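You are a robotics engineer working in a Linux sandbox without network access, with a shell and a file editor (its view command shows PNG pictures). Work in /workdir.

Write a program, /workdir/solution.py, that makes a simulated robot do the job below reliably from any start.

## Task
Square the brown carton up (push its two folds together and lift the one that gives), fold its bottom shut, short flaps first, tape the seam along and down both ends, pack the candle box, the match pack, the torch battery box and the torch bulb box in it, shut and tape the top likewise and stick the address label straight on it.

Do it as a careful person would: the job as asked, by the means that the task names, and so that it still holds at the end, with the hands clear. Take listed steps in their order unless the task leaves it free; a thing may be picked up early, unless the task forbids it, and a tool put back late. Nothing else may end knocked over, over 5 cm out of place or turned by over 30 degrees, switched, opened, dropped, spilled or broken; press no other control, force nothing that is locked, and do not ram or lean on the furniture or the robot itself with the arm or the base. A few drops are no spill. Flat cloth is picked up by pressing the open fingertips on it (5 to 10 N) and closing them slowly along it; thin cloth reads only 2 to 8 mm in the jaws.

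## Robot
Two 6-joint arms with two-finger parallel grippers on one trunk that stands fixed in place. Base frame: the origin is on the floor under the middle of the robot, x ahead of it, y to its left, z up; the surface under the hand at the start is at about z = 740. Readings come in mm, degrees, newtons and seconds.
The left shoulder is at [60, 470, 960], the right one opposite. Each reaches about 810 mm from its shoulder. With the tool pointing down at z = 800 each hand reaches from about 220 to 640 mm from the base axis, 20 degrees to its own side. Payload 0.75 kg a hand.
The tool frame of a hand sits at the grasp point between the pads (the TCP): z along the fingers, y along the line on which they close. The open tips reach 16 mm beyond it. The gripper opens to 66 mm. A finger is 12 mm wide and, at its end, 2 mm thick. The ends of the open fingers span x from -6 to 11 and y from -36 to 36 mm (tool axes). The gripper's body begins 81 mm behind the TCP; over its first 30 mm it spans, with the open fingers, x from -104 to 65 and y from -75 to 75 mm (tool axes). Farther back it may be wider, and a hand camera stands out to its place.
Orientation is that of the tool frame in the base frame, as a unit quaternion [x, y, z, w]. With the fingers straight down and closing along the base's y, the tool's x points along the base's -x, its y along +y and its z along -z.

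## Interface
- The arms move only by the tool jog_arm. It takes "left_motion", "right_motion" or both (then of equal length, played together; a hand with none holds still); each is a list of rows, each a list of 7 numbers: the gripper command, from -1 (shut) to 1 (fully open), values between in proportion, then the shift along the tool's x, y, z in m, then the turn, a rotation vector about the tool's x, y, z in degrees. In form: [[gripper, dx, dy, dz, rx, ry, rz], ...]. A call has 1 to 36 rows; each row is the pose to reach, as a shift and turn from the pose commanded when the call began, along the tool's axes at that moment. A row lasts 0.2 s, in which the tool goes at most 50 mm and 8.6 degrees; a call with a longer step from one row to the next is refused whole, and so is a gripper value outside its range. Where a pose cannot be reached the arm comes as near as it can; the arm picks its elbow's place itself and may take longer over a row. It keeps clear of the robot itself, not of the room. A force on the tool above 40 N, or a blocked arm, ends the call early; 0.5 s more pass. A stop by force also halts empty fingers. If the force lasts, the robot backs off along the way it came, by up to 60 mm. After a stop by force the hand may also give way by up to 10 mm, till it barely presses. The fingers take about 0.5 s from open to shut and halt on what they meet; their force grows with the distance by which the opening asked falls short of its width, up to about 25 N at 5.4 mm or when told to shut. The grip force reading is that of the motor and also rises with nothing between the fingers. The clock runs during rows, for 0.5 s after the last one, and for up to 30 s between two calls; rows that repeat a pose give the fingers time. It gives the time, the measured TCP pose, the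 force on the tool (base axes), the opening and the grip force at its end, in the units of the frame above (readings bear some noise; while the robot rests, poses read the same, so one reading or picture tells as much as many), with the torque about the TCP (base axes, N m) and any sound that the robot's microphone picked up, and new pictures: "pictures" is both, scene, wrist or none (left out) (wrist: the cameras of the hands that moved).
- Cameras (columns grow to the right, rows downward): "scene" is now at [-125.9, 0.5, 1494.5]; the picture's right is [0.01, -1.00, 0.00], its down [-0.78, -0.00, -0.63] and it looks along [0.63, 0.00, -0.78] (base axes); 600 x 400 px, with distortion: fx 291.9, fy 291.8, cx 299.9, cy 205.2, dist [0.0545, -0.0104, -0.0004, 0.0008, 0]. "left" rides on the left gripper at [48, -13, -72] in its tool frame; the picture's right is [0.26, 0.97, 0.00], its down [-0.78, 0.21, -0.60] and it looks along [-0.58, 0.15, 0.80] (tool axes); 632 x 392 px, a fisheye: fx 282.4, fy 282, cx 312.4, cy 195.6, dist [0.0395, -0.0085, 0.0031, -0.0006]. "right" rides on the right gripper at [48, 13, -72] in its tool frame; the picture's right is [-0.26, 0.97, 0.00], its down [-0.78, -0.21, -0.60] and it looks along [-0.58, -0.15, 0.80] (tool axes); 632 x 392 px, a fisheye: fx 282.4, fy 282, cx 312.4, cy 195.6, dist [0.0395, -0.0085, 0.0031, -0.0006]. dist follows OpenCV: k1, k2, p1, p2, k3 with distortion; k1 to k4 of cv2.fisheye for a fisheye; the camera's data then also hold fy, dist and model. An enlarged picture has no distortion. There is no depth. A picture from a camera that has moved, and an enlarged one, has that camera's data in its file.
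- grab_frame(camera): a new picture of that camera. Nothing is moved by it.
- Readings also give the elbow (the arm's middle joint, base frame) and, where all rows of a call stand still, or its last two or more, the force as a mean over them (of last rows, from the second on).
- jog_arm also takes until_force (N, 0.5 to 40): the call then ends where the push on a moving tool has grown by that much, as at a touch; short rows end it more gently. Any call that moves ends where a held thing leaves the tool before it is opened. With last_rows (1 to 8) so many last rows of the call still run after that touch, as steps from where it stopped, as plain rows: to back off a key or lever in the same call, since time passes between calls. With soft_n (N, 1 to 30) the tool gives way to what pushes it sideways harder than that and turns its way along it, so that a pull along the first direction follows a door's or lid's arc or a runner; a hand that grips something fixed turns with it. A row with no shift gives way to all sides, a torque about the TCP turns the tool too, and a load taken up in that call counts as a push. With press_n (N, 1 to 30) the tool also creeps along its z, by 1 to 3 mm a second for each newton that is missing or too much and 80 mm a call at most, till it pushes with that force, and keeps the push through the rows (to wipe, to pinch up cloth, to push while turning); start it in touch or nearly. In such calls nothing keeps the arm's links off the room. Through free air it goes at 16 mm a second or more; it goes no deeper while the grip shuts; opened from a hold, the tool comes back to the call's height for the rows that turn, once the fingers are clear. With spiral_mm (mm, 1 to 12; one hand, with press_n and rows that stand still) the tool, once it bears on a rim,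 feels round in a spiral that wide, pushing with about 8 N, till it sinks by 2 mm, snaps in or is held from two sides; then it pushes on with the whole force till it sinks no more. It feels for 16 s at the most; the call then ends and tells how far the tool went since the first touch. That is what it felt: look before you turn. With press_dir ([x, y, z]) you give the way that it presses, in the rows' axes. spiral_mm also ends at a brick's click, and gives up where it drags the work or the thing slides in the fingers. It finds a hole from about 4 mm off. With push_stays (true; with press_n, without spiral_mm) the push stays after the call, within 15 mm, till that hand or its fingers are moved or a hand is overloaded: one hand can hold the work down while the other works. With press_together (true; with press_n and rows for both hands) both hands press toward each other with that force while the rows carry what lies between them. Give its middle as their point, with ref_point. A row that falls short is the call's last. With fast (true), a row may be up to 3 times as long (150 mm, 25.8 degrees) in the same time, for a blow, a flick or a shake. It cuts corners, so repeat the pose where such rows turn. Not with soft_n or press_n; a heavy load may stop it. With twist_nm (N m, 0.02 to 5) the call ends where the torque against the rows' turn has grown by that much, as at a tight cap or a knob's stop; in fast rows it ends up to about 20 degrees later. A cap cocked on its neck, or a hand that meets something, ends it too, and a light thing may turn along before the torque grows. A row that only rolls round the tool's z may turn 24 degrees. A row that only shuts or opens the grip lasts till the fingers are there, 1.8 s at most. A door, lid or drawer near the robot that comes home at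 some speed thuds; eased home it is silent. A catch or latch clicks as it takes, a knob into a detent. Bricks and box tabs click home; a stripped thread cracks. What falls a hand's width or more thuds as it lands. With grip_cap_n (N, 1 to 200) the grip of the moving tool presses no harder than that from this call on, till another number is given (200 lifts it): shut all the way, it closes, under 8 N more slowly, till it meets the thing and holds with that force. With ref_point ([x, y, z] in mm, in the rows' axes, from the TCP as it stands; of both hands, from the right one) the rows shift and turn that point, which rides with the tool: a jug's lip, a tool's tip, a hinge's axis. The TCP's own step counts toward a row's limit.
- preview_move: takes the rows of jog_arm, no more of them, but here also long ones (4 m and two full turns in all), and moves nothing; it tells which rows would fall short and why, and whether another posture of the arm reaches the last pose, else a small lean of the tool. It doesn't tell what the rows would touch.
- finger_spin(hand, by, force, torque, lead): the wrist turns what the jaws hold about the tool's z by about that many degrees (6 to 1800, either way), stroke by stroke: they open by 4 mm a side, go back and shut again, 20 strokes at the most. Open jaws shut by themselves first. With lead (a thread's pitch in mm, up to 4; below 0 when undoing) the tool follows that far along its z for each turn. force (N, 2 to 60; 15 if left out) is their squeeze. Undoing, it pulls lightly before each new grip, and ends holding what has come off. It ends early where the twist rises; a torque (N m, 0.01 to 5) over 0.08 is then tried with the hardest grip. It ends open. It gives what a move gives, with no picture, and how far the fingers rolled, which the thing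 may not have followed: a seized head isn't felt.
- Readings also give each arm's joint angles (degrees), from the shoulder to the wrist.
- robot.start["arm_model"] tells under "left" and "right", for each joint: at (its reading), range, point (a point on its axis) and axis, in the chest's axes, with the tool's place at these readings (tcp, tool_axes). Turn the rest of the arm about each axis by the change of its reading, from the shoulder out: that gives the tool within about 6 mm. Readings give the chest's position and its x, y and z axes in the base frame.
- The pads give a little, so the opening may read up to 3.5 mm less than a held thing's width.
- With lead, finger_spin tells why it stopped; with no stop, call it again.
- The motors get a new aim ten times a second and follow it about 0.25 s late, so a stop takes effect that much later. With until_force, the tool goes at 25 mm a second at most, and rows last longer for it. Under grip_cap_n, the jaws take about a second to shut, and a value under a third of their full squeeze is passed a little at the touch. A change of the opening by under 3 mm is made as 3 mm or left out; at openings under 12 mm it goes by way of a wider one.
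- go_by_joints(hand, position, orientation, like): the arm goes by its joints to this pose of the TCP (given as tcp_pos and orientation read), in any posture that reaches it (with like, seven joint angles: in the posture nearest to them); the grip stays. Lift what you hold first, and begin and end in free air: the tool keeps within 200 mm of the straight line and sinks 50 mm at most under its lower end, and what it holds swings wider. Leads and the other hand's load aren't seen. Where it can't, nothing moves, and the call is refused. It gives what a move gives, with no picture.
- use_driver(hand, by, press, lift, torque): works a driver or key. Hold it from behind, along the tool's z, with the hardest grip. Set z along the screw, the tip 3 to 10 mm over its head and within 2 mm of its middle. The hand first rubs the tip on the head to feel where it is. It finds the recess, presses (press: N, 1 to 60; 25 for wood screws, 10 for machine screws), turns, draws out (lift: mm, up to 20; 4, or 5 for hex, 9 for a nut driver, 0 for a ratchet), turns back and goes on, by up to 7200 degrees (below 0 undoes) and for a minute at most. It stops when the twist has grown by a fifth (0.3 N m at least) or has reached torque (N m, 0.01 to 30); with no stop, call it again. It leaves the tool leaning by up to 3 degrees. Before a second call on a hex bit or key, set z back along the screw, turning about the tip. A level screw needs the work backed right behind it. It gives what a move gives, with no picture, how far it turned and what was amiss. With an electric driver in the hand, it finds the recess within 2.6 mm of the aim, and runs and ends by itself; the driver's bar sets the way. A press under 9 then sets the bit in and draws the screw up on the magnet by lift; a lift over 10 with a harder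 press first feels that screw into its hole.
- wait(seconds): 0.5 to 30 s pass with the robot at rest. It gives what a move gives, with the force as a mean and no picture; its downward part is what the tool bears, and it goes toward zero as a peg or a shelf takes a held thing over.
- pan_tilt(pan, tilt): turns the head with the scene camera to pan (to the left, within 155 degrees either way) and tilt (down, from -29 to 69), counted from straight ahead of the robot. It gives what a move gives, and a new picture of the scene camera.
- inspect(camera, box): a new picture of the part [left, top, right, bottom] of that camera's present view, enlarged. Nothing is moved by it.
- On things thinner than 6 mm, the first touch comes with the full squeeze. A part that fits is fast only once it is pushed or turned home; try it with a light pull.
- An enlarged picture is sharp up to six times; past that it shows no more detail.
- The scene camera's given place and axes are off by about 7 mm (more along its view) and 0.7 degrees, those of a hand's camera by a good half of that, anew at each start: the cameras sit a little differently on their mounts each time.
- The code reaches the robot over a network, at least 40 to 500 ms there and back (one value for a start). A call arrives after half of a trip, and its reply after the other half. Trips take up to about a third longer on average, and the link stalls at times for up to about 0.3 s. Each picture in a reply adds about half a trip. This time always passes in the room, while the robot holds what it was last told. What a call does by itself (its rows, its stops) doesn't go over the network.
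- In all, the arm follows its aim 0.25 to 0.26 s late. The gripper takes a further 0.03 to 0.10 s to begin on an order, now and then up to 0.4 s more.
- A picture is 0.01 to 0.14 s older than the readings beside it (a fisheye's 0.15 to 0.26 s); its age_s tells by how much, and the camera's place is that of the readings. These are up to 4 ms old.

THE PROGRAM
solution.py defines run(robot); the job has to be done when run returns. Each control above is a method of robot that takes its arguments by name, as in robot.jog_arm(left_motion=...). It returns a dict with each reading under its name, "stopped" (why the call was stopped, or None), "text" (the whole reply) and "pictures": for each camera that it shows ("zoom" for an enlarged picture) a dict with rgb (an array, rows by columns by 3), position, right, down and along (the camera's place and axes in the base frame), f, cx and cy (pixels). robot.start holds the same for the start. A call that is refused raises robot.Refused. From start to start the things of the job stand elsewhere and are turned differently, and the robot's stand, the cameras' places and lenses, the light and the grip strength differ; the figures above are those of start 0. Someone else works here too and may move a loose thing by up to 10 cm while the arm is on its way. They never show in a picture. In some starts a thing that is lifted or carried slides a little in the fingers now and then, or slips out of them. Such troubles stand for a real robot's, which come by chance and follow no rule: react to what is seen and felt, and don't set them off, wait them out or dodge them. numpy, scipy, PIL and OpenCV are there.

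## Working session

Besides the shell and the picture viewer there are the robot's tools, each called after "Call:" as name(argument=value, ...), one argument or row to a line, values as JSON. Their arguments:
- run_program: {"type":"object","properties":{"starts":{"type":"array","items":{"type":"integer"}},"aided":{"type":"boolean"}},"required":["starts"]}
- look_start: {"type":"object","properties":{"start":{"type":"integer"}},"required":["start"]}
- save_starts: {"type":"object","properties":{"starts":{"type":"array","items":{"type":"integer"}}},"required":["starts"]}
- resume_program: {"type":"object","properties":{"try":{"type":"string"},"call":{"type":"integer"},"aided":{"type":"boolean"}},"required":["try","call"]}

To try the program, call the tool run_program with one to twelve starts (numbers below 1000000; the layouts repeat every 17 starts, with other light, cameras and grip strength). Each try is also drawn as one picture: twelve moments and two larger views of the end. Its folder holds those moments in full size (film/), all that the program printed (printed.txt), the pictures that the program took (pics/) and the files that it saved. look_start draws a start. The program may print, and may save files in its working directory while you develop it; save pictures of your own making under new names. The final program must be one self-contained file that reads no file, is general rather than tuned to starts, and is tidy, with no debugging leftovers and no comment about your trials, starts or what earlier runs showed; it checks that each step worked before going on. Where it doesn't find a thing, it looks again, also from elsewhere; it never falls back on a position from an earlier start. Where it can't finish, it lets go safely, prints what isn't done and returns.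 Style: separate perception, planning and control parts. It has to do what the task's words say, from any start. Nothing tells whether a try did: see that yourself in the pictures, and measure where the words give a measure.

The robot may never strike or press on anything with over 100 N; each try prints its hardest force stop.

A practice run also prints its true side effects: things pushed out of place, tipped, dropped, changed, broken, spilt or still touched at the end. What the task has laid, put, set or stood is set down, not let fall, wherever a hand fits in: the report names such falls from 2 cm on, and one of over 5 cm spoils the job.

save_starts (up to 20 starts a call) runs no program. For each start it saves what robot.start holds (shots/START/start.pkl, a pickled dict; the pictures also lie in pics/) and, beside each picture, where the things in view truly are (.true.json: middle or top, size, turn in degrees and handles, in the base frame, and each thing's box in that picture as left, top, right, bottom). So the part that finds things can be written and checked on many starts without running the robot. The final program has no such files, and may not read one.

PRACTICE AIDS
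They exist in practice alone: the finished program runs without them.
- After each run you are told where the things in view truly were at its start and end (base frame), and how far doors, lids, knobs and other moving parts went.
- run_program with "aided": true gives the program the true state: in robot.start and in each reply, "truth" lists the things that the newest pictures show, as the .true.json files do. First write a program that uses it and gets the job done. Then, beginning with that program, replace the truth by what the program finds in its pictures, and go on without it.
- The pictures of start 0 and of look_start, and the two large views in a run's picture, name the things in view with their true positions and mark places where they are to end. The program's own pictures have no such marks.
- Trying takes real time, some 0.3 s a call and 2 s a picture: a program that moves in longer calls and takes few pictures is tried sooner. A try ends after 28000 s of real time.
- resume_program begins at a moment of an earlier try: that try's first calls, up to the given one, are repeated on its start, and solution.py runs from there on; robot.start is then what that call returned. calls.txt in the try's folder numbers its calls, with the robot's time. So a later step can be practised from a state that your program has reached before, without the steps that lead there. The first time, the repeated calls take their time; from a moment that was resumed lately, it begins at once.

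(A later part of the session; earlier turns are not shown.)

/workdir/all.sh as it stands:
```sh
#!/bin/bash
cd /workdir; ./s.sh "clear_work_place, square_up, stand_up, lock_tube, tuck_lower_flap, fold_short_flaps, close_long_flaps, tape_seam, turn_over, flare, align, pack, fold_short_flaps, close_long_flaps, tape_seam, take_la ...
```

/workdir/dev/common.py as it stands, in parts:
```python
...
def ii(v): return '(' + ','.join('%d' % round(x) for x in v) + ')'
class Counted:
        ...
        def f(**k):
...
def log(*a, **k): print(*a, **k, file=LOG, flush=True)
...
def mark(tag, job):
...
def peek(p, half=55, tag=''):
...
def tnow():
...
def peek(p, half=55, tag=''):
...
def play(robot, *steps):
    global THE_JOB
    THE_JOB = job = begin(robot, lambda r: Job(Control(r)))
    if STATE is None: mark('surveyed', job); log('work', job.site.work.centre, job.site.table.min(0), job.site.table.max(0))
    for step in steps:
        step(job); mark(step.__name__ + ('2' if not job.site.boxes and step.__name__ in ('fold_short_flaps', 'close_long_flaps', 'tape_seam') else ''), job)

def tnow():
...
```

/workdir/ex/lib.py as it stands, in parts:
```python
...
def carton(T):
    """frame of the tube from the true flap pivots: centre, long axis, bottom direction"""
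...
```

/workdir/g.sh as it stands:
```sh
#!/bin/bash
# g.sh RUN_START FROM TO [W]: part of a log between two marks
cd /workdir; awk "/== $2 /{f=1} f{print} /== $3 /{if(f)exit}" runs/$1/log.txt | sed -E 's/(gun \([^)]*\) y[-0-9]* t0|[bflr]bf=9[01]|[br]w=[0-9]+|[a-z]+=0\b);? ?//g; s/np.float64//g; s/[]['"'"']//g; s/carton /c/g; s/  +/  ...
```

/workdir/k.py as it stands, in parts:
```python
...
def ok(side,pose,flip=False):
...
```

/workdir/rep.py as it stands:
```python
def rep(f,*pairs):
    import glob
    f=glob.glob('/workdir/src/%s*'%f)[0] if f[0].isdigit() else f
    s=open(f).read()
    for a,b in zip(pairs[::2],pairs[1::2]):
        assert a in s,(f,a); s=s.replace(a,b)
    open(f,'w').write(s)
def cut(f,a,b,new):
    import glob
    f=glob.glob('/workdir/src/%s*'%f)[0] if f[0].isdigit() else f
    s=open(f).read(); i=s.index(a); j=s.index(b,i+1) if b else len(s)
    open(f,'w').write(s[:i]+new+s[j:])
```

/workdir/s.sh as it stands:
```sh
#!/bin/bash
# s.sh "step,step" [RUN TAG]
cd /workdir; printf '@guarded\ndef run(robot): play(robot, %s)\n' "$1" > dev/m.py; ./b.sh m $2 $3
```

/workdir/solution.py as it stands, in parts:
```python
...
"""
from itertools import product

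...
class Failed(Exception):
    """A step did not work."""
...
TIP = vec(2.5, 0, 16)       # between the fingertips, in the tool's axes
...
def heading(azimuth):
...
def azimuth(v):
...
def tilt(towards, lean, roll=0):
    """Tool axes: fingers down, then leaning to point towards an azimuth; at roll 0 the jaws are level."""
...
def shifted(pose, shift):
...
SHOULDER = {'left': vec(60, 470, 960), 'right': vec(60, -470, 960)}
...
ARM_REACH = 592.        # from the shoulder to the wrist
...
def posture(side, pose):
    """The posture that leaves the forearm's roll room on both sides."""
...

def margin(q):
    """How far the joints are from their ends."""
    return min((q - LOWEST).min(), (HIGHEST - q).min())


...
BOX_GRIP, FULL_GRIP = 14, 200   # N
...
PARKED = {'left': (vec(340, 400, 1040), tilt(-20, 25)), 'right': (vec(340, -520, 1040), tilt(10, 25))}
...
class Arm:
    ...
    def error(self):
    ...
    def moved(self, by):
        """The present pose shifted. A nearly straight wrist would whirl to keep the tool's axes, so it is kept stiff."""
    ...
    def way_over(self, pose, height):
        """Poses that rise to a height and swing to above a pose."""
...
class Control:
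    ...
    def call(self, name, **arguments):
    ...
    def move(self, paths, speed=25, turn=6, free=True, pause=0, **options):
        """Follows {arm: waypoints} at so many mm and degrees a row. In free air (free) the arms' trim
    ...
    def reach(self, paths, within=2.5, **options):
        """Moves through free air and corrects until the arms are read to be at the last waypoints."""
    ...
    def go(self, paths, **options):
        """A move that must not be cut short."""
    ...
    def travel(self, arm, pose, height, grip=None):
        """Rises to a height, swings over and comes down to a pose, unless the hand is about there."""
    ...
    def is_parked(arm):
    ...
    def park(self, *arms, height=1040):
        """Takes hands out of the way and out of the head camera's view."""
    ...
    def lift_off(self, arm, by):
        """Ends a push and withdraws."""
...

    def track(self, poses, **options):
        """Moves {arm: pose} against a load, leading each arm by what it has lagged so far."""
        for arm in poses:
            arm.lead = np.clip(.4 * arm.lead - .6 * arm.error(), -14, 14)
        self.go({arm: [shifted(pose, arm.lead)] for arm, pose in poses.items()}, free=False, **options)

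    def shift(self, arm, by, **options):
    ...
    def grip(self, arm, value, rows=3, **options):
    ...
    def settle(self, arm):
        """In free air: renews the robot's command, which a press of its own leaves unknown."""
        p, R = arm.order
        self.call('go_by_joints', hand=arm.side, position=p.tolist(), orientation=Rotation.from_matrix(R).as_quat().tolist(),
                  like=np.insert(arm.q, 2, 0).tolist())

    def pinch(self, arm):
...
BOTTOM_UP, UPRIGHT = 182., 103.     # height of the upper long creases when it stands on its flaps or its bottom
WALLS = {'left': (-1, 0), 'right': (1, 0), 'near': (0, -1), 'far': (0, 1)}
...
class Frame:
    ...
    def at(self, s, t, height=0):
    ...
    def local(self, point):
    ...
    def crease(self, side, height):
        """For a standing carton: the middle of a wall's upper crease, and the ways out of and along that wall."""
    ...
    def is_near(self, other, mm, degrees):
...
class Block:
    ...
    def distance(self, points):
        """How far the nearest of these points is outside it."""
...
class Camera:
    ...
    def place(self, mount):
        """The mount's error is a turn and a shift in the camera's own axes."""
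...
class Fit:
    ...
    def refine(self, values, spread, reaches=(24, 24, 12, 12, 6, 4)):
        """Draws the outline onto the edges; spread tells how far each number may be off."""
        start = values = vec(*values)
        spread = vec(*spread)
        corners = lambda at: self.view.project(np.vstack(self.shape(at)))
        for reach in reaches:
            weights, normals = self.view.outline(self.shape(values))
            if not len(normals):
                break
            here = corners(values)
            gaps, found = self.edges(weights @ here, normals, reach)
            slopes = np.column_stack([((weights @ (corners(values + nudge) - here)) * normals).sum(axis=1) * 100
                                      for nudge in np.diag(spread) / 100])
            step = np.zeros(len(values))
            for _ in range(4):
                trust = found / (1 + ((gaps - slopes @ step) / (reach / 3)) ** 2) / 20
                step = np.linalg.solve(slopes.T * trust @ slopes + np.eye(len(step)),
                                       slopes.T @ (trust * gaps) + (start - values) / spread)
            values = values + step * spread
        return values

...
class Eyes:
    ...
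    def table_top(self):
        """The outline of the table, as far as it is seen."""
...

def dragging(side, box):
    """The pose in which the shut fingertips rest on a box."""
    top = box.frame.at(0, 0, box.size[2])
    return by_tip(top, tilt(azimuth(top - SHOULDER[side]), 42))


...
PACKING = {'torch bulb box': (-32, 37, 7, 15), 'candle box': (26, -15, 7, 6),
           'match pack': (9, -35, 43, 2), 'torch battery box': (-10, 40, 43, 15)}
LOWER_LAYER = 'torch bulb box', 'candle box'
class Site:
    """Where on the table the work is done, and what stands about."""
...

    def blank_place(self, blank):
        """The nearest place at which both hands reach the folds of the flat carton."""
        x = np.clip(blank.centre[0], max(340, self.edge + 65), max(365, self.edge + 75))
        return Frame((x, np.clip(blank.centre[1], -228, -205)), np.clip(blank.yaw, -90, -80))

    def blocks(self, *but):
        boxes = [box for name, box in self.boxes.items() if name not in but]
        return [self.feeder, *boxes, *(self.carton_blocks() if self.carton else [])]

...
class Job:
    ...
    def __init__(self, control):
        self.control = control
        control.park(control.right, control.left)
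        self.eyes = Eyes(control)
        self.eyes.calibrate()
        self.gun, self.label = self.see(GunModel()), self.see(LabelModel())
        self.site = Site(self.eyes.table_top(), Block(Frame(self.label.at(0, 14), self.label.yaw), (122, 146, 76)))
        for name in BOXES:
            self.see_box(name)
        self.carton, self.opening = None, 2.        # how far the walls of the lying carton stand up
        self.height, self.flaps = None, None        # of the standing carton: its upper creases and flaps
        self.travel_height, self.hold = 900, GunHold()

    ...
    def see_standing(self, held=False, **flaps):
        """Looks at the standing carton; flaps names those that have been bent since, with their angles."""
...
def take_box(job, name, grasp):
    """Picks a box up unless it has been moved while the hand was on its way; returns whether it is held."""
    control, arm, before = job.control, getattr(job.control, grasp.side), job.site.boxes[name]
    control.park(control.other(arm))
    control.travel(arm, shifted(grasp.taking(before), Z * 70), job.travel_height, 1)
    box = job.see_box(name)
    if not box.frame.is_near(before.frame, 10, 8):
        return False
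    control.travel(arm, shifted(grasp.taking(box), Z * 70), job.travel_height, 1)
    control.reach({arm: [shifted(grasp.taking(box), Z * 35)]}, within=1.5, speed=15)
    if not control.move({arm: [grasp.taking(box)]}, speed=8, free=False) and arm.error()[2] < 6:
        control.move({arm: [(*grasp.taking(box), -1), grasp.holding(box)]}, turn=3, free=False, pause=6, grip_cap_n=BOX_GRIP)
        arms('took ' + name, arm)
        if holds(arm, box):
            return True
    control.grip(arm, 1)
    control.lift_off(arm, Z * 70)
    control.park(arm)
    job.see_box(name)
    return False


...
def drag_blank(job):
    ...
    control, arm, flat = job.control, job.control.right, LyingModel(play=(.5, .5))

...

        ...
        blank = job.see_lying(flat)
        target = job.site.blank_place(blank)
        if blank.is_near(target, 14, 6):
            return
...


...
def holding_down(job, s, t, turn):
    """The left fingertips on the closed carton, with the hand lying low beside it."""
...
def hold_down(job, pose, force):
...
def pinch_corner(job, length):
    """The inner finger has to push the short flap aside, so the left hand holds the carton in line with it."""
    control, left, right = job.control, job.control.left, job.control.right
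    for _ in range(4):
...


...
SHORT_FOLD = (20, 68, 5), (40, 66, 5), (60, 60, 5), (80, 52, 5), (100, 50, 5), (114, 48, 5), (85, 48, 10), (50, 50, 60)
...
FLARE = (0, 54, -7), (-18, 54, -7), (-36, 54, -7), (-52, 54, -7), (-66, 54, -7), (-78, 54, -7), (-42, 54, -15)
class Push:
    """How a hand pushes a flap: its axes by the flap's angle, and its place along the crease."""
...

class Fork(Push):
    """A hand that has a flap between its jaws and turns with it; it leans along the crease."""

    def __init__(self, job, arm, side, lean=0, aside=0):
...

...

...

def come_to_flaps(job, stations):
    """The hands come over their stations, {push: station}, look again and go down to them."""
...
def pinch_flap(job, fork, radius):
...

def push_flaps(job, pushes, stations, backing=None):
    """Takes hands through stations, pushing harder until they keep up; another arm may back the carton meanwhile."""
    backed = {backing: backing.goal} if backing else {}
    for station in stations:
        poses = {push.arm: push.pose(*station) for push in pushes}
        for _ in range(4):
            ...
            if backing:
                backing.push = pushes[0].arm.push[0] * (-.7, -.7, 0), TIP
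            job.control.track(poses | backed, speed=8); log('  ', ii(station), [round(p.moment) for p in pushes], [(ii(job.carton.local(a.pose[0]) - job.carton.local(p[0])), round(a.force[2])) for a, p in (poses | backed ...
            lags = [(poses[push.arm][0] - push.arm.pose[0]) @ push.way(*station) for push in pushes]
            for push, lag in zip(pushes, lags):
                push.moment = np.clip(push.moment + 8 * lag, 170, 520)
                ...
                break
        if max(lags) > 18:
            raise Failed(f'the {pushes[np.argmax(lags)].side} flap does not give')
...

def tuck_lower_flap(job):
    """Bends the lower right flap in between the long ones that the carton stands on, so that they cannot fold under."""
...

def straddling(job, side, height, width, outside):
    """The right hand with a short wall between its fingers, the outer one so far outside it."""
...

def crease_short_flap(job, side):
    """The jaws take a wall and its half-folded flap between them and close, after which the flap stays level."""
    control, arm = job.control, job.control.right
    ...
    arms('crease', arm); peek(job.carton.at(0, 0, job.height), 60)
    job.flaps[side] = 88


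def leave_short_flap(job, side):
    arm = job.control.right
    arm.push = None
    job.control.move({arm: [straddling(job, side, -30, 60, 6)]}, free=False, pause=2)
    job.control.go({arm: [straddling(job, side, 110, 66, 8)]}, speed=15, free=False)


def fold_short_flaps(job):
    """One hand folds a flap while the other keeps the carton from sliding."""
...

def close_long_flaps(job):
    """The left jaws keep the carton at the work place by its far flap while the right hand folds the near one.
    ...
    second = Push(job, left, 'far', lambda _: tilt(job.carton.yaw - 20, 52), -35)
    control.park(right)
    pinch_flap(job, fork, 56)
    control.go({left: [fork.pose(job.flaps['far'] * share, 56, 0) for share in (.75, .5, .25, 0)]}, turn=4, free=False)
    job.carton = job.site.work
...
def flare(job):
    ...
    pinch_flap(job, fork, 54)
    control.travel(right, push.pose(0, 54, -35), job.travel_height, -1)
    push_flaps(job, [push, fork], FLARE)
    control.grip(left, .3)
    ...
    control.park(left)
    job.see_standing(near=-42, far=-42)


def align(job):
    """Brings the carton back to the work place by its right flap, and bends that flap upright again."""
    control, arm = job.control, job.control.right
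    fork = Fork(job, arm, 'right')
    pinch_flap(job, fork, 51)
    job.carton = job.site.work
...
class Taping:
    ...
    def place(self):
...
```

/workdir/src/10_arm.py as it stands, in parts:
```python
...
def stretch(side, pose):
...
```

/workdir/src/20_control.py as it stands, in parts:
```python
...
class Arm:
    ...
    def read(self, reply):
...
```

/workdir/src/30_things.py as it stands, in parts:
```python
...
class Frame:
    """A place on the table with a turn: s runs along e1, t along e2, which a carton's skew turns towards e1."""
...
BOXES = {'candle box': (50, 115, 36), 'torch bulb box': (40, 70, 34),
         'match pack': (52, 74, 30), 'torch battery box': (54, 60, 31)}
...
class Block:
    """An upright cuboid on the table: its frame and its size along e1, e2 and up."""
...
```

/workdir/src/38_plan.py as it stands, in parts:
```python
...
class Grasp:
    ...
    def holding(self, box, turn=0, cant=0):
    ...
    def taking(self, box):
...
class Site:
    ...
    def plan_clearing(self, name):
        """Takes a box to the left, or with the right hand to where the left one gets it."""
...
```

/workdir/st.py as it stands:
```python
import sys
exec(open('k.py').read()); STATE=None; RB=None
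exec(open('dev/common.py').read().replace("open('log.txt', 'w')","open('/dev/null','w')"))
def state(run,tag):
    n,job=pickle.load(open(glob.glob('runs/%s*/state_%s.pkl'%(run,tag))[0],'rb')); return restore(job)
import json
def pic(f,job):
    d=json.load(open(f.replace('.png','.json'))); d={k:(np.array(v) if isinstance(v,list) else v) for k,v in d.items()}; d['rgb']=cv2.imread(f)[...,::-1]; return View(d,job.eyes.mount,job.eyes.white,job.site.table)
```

```bash
cd /workdir && ./g.sh 101_start8 surveyed stand_up | grep -E "!#|==|SOUND|took|dragged|set " | sed -E 's/stopped in row [0-9]* //; s/the force on the tool passed its limit at//; s/\(the read.*//; s/; the comm.*//' | cut -c1-80 | head -40
```

```text
== surveyed @57
#63 took torch battery box l p(328,79,762) e(0,0,-1) F(2,-4,5) w53.9
#68 set l p(301,281,763) e(0,1,-1) F(1,0,5) w53.9
#79 took match pack l p(332,-16,763) e(1,1,0) F(1,-2,3) w50.5
#87 set l p(482,280,765) e(2,0,2) F(2,0,2) w50.5
#108 took candle box r p(599,-48,862) e(5,3,95) F(-17,-17,7) w51.6
 !#109 (right hand):  40 N 
#125 took candle box r p(594,-50,822) e(9,10,54) F(-18,-20,2) w51.6
 !#126 (right hand):  40 N 
#143 took candle box r p(591,-47,838) e(11,13,71) F(-27,-28,6) w51.3
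 !#144 (right hand):  40 N 
#157 took candle box r p(586,-49,893) e(5,7,126) F(-15,-16,12) w51.6
 !#158 (right hand):  62 N 
#172 took candle box r p(581,-51,889) e(7,10,122) F(-16,-17,8) w51.6
 !#173 (right hand):  40 N 
#186 took candle box r p(562,-68,849) e(-7,-6,81) F(-15,-15,1) w52.2
 !#187 (right hand):  61 N 
#201 took candle box r p(551,-80,775) e(1,1,7) F(-14,-14,1) w52.8
#208 set r p(282,68,771) e(3,0,2) F(0,1,2) w52.8
== clear_work_place @211
#225 dragged 215 (-33,-4,0) r p(397,-411,768) e(1,4,0) F(7,0,-1) w0.6
#240 dragged -60 (-24,-6,0) r p(360,-149,769) e(2,-2,0) F(7,6,-2) w0.9
== square_up @278
== stand_up @287
```

```bash
cd /workdir && grep "see candle" runs/101_start8/log.txt | head -6 | cut -c1-90; sed -n '108,109p' runs/101_start8/calls.txt | cut -c1-200; python3 - <<'E'
exec(open('st.py').read())
job=state('101_start8','surveyed'); s=job.site
for n in ('match pack','torch battery box'): del s.boxes[n]
import re
x,y,a=map(int,re.findall(r'#10\d see candle box \((\S+)\)',open('runs/101_start8/log.txt').read())[0].split(','))
s.boxes['candle box']=b=Block(Frame((x,y),a),BOXES['candle box'])
g,p=s.plan_clearing('candle box'); print(vars(g)); print(ok(g.side,g.taking(b)),ok(g.side,g.holding(b)),stretch(g.side,g.holding(b)))
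E
```

```text
   #48 see candle box (547,-30,-97) q1.00 0.01 | (552,-28,758) 83.0 t0
   #92 see candle box (547,-30,-97) q0.95 0.01 | (552,-28,758) 83.0 t0
   #99 see candle box (599,-52,-96) q0.91 0.00 | (604,-50,758) 84.0 t0
   #101 see candle box (599,-52,-96) q0.94 0.00 | (604,-50,758) 84.0 t0
   #112 see candle box (187,86,-14) q0.00 0.02 | (595,-59,758) 81.0 t0
   #114 see candle box (605,121,18) q0.00 0.00 | (595,-59,758) 81.0 t0
108 230.1 s jog_arm
109 231.4 s jog_arm
{'side': 'right', 'end': 1, 'lean': 32, 'roll': 0, 'turn': 0, 'cant': -12}
(7, array([ 42,  63,  48, -23,  40,  58])) (-11, array([ 45,  81,  11, -26,  69,  57])) 607.2222192515094
```

```bash
cd /workdir && python3 - <<'E'
from rep import *
rep('10','''def margin(q):''','''def drawn_in(side, pose):
    """A pose shifted towards the shoulder as far as the arm needs to reach it."""
    return shifted(pose, heading(azimuth(SHOULDER[side] - pose[0])) * 1.2 * max(0, stretch(side, pose) - ARM_REACH))


def margin(q):''')
rep('39','''        control.move({arm: [(*grasp.taking(box), -1), grasp.holding(box)]}, turn=3, free=False, pause=6, grip_cap_n=BOX_GRIP)''',
'''        control.move({arm: [(*grasp.taking(box), -1), drawn_in(arm.side, grasp.holding(box))]},
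                     speed=4, turn=3, free=False, pause=6, grip_cap_n=BOX_GRIP)''',
'''        self.site = Site(self.eyes.table_top(), Block(Frame(self.label.at(0, 14), self.label.yaw), (122, 146, 76)))''',
'''        self.site = Site(self.eyes.table_top(), Block(Frame(self.label.at(0, 14), self.label.yaw), (122, 146, 76))); log('gun', ii(self.gun.centre), self.gun.yaw)''')
rep('38',"'match pack': (9, -35, 43, 2), 'torch battery box': (-10, 40, 43, 15)}","'match pack': (8, -35, 43, 2), 'torch battery box': (-3, 39, 43, 15)}")
cut('38','    def blank_place','    def blocks','''    def blank_place(self, blank, gun):
        """The nearest place at which both hands reach the folds of the flat carton and stay clear of the gun."""
        def cost(place):
            way = np.linalg.norm(place.centre - blank.centre) + 3 * abs(place.yaw - blank.yaw)
            return way + 3 * max(0, place.centre[1] + 205) + 10 * max(0, 28 - room_at_fold(place, gun))

        xs = np.linspace(max(340, self.edge + 65), max(365, self.edge + 75), 3)
        return min((Frame((x, y), yaw) for x, y, yaw in product(xs, range(-228, -155, 12), range(-92, -79, 3))), key=cost)

''')
rep('38','''def dragging(side, box):''','''def room_at_fold(blank, gun):
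    """How far the open right fingers stay from the gun when they stand at the flat carton's right fold."""
    fingers = np.array([blank.at(s, t) for s in (280, 320, 362) for t in (-14, 14)])
    roll = np.linalg.norm(fingers - gun.at(38, 8.5), axis=1).min() - 54
    return min(roll, Block(Frame(gun.at(0, -35), gun.yaw), (310, 58, 50)).distance(fingers))


def dragging(side, box):''')
rep('40','''job.site.blank_place(blank)
        if blank.is_near(target, 14, 6):''','''job.site.blank_place(blank, job.gun)
        if blank.is_near(target, 14, 6) and room_at_fold(blank, job.gun) > min(8, room_at_fold(target, job.gun) - 10):''')
rep('41','''    """The inner finger has to push the short flap aside, so the left hand holds the carton in line with it."""''',
'''    """The inner finger has to push the short flap aside, so the left hand holds the carton in line with it.
    A near flap that leans inward locks the short one; swaying the carton on it bends it out again."""''',
'''    for _ in range(4):
        job.see_standing()
        hold_down(job, holding_down(job, -60, -50, -22), 20)
''','''    for sways in ((3,), (20, 8), (28, 14), (20, 0)):
        job.see_standing()
        hold_down(job, holding_down(job, -60, -50, -22), 20)
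        control.go({left: [shifted(left.goal, job.carton.e2 * sway) for sway in sways]}, speed=2, free=False); log('sway', tnow())
''')
cut('42','def tuck_lower_flap','def straddling','')
cut('42','def align(job)',None,'')
rep('42','''def push_flaps(job''','''def align(job, mm=18, degrees=6):
    """Brings the open carton back to the work place by an upright flap, if it has strayed."""
    control, arm, work = job.control, job.control.right, job.site.work
    sides = [side for side in ('right', 'near', 'left') if abs(job.flaps[side]) < 15]
    for _ in range(3):
        if job.carton.is_near(work, mm, degrees) or not sides:
            return
        control.park(control.left)
        fork = Fork(job, arm, sides[0])
        pinch_flap(job, fork, 51)
        job.carton = Frame(work.centre, work.yaw + np.clip(work.yaw - job.carton.yaw, -2, 2), job.carton.skew)
        control.go({arm: [fork.pose(job.flaps[fork.side], 51)]}, speed=8, turn=2, free=False, pause=1)
        control.grip(arm, .3)
        control.lift_off(arm, Z * 80)
        job.see_standing()


def require_in_place(job):
    if not job.carton.is_near(job.site.work, 38, 10):
        raise Failed('the carton has strayed from the work place')


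def push_flaps(job''',
'''            lags = [(poses[push.arm][0] - push.arm.pose[0]) @ push.way(*station) for push in pushes]
''','''            misses = [poses[push.arm][0] - push.arm.pose[0] for push in pushes]
            lags = [miss @ push.way(*station) for push, miss in zip(pushes, misses)]
''',
'''        if max(lags) > 18:''','''        if max(lags) > 18 or max(abs(miss[2]) for miss in misses) > 26:''',
'''    backed = {backing: backing.goal} if backing else {}
    for station in stations:
''','''    for station in stations:
''',
'''                backing.push = pushes[0].arm.push[0] * (-.7, -.7, 0), TIP
            job.control.track(poses | backed, speed=8); log('  ', ii(station), [round(p.moment) for p in pushes], [(ii(job.carton.local(a.pose[0]) - job.carton.local(p[0])), round(a.force[2])) for a, p in (poses | backed).items()], tnow())''',
'''                backing.push = pushes[0].reaction(*station), TIP
            job.control.track(poses, backing, speed=8); log('  ', ii(station), [round(p.moment) for p in pushes], [(ii(job.carton.local(a.pose[0]) - job.carton.local(p[0])), round(a.force[2])) for a, p in (poses | ({backing: backing.goal} if backing else {})).items()], tnow())''',
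'''

class Fork(Push):''','''
    def reaction(self, angle, radius, off):
        """The force with which the other hand backs the carton. It eases off early: pushed back while
        it is pressed down, the carton would fold under the flap that it stands on."""
        out = self.job.carton.crease(self.side, 0)[1]
        return -out * (.8 * self.way(angle, radius, off) @ out * self.moment / radius + .6 * (angle > 60))


class Fork(Push):''')
rep('20','''    def track(self, poses, **options):
        """Moves {arm: pose} against a load, leading each arm by what it has lagged so far."""
        for arm in poses:
            arm.lead = np.clip(.4 * arm.lead - .6 * arm.error(), -14, 14)
        self.go({arm: [shifted(pose, arm.lead)] for arm, pose in poses.items()}, free=False, **options)
''','''    def track(self, poses, staying=None, **options):
        """Moves {arm: pose} against a load, leading each arm by what it has lagged so far; another may renew its push."""
        paths = {staying: [staying.goal]} if staying else {}
        for arm, pose in poses.items():
            arm.lead = np.clip(.4 * arm.lead - .6 * arm.error(), -14, 14)
            paths[arm] = [shifted(pose, arm.lead)]
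        self.go(paths, free=False, **options)
''')
cut('42','def fold_short_flaps','def close_long_flaps','''def straddle(job, side):
    control, arm = job.control, job.control.right
    control.travel(arm, straddling(job, side, 110, 66, 15), job.travel_height, 1)
    job.see_standing(held=True)
    control.reach({arm: [straddling(job, side, height, 66, 15) for height in (110, 45)]}, speed=15)


def left_push(job):
    lean = 46 if job.flaps['near'] > -20 else 25     # the hand must pass over upright long flaps
    return Push(job, job.control.left, 'left', lambda _: tilt(min(job.carton.yaw, job.site.work.yaw + 4), lean, 180), 22)


def fold_right_flap(job):
    """The left fingers keep the carton from sliding."""
    control, left, backstop = job.control, job.control.left, left_push(job)
    push = Push(job, control.right, 'right', lambda _: tilt(job.carton.yaw + 90, 25), 28, grip=1)
    come_to_flaps(job, {push: (min(job.flaps['right'], 10), 68, 30), backstop: (0, 68, 30)})
    control.go({left: [backstop.pose(0, 28, 14), backstop.pose(4, 28, 5)]}, speed=10, free=False)
    push_flaps(job, [push], SHORT_FOLD[:4], backing=left)
    control.go({left: [backstop.pose(0, 68, 40)]})
    job.see_standing(held=True, right=80)


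def fold_left_flap(job):
    """The right jaws keep the carton from sliding."""
    control, push = job.control, left_push(job)
    job.see_standing(held=True)
    require_in_place(job)
    job.flaps['left'] = 0
    if control.is_parked(push.arm):
        control.travel(push.arm, push.pose(0, 68, 40), job.travel_height, -1)
    control.reach({push.arm: [push.pose(0, 68, 20)]})
    push_flaps(job, [push], SHORT_FOLD)
    job.flaps['left'] = 70
    control.park(push.arm)
    job.see_standing(held=True)


def fold_short_flaps(job):
    align(job)
    if job.flaps['left'] < 60:
        if job.flaps['right'] < 84:
            fold_right_flap(job)
        else:
            straddle(job, 'right')
        with creasing(job, 'right'):
            fold_left_flap(job)
    straddle(job, 'left')
    with creasing(job, 'left'):
        if job.control.right.width > 27:
            raise Failed('the left flap met something inside the carton')


''')
rep('42','''def crease_short_flap(job, side):
    """The jaws take a wall and its half-folded flap between them and close, after which the flap stays level."""''',
'''@contextmanager
def creasing(job, side):
    """The right jaws take a wall and its half-folded flap between them and close; once they leave, the flap stays level."""''')
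cut('42','''    job.flaps[side] = 88
''','def straddle(','''    job.flaps[side] = 88
    try:
        yield
    finally:
        arm.push = None
        control.move({arm: [straddling(job, side, -30, 60, 6)]}, free=False, pause=2)
        control.move({arm: [straddling(job, side, 110, 66, 8)]}, speed=15, free=False)


''')
rep('42','''    control.park(right)
    pinch_flap(job, fork, 56)''','''    align(job, 35, 10)
    control.park(right)
    pinch_flap(job, fork, 56)''',
'''    control.park(right)
    pinch_flap(job, fork, 54)
''','''    align(job)
    control.park(right)
    pinch_flap(job, fork, 54)
    require_in_place(job)
''',
'''    job.see_standing(near=-42, far=-42)
''','''    job.see_standing(near=-42, far=-42)
    if max(job.flaps['near'], job.flaps['far']) > -24:
        raise Failed('the top flaps did not stay open')
    align(job)
''',
'''    control.travel(right, push.pose(0, 54, -35), job.travel_height, -1)
    push_flaps(job, [push, fork], FLARE)''','''    control.go({left: [fork.pose(0, 54)]}, turn=4, free=False)
    control.travel(right, push.pose(0, 54, -35), job.travel_height, -1)
    push_flaps(job, [push, fork], FLARE)''')
rep('00','from itertools import product','from contextlib import contextmanager\nfrom itertools import product')
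open('src/60_run.py','w').write('''

# ------------------------------------------------------------- the whole job

def retreat(job):
    """Both hands let go and get out of the way."""
    control = job.control
    for arm in (control.left, control.right):
        if control.is_parked(arm):
            continue
        control.grip(arm, min(1, (arm.width + 20) / 33 - 1))
        control.move({arm: [arm.moved(Z * 60 - arm.pose[1][:, 2] * 30)]}, speed=12)
        control.move({arm: arm.way_over(PARKED[arm.side], 1060)}, speed=35, turn=8)
        if not control.is_parked(arm):
            control.unwind(arm, PARKED[arm.side])


def attempt(job, step, tries=3):
    """Does a step; after a mishap the hands withdraw and it goes on from how the carton is then found."""
    for left_over in reversed(range(tries)):
        try:
            return step(job)
        except (Failed, job.control.robot.Refused):
            oops()
            if not left_over:
                raise
        retreat(job)
        if job.height:
            job.see_standing()
''')
rep('20','''        p, R = arm.order
        self.call('go_by_joints', hand=arm.side, position=p.tolist(), orientation=Rotation.from_matrix(R).as_quat().tolist(),
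                  like=np.insert(arm.q, 2, 0).tolist())
''','''        self.by_joints(arm, arm.order, arm.q)

    def unwind(self, arm, pose):
        """In free air: takes an arm that has run into a joint's end to a pose in its usual posture."""
        self.by_joints(arm, pose, posture(arm.side, pose))
        arm.order, arm.goal = pose, arm.pose

    def by_joints(self, arm, pose, like):
        self.call('go_by_joints', hand=arm.side, position=pose[0].tolist(),
                  orientation=Rotation.from_matrix(pose[1]).as_quat().tolist(), like=np.insert(like, 2, 0).tolist())
''')
s=open('dev/common.py').read()
s=s.replace("        step(job); mark(","        attempt(job, step, 1 if step.__name__ in ('tape_seam', 'turn_over', 'lay_label') else 3); mark(")
s+='''
def oops():
    import traceback, sys; e = sys.exc_info(); log('OOPS #%d' % RB.n, str(e[1]).replace('the force on the tool passed its limit', 'force')[:110], '<', ' < '.join('%s:%d' % (f.name, f.lineno) for f in traceback.extract_tb(e[2])[::-1][:4]))
    if THE_JOB.carton: peek(THE_JOB.carton.at(0, 0, 90), 75, 'oops')
'''
open('dev/common.py','w').write(s)
E
sed -i 's/ tuck_lower_flap,//; s/ align,//' all.sh; ./all.sh; python3 -m pyflakes solution.py 2>&1 | head -5; python3 - <<'E'
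exec(open('/workdir/st.py').read())
job=state('101_start5','surveyed')
for b in (Frame((467,-233),-89),Frame((374,-224),-82)):
  p=job.site.blank_place(b,job.gun); print(job.gun.centre,job.gun.yaw,job.site.edge,p.centre,p.yaw,room_at_fold(p,job.gun),room_at_fold(b,job.gun))
for yaw in (-50,-43,-39):
  job.carton=Frame((350,-215),yaw); job.height=BOTTOM_UP; job.flaps=dict.fromkeys(WALLS,0)
  print([ok('left',left_push(job).pose(*s)) for s in ((0,68,20),(114,48,5))], ok('right',Fork(job,None,'near').pose(0,51)),ok('right',Fork(job,None,'left').pose(0,51)))
E
```

```text
python3.13: No module named pyflakes
[ 424.7 -581.9  740. ] 18.875644180625585 215 [ 365. -216.  740.] -92 28.31488955955347 -45.6145898120847
[ 424.7 -581.9  740. ] 18.875644180625585 215 [ 365. -216.  740.] -92 28.31488955955347 -26.652679688638145
[(40, array([  75,   23,   82,  -32,   36, -135])), (30, array([  72,   40,   69,  -32,   31, -136]))] (51, array([ 41,  -9, 113,   0,  75,  91])) (47, array([58, 11, 91,  0, 79, 18]))
[(44, array([  79,   26,   77,  -38,   43, -124])), (28, array([  75,   42,   65,  -39,   38, -124]))] (51, array([ 39,  -8, 113,   0,  75,  82])) (48, array([59,  8, 94,  0, 78, 12]))
[(42, array([  81,   28,   73,  -40,   48, -119])), (26, array([  76,   44,   62,  -41,   42, -119]))] (51, array([ 38,  -8, 113,   0,  75,  77])) (49, array([59,  7, 96,  0, 77,  8]))
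```

```bash
cd /workdir
python3 - <<'E'
import ast,builtins
src=open('/workdir/solution.py').read(); t=ast.parse(src)
names={n.id for n in ast.walk(t) if isinstance(n,ast.Name) and isinstance(n.ctx,ast.Load)}
defs={n.id for n in ast.walk(t) if isinstance(n,ast.Name) and not isinstance(n.ctx,ast.Load)}|{n.name for n in ast.walk(t) if isinstance(n,(ast.FunctionDef,ast.ClassDef))}|{a.arg for n in ast.walk(t) if isinstance(n,ast.arguments) for a in n.args+n.kwonlyargs+[x for x in (n.vararg,n.kwarg) if x]}|{(a.asname or a.name) for n in ast.walk(t) if isinstance(n,(ast.Import,ast.ImportFrom)) for a in n.names}|set(dir(builtins))
print(names-defs)
E
cat > /workdir/sum.sh <<'E'
#!/bin/bash
# sum.sh RUN: last step and mishaps of each start
cd /workdir; for d in runs/$1_start*; do echo "${d##*_}: $(grep == $d/log.txt | tail -1)"; grep -E "^OOPS" $d/log.txt | sed -E 's/stopped in row [0-9]* //; s/\(the read[^<]*//; s/a move was cut short/cut/' | cut -c1-${W:-170}; grep ^FAIL $d/log.txt | grep -v "Failed(" | cut -c1-220; done; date
E
chmod +x /workdir/sum.sh
```

```text
{'CTL'}
```

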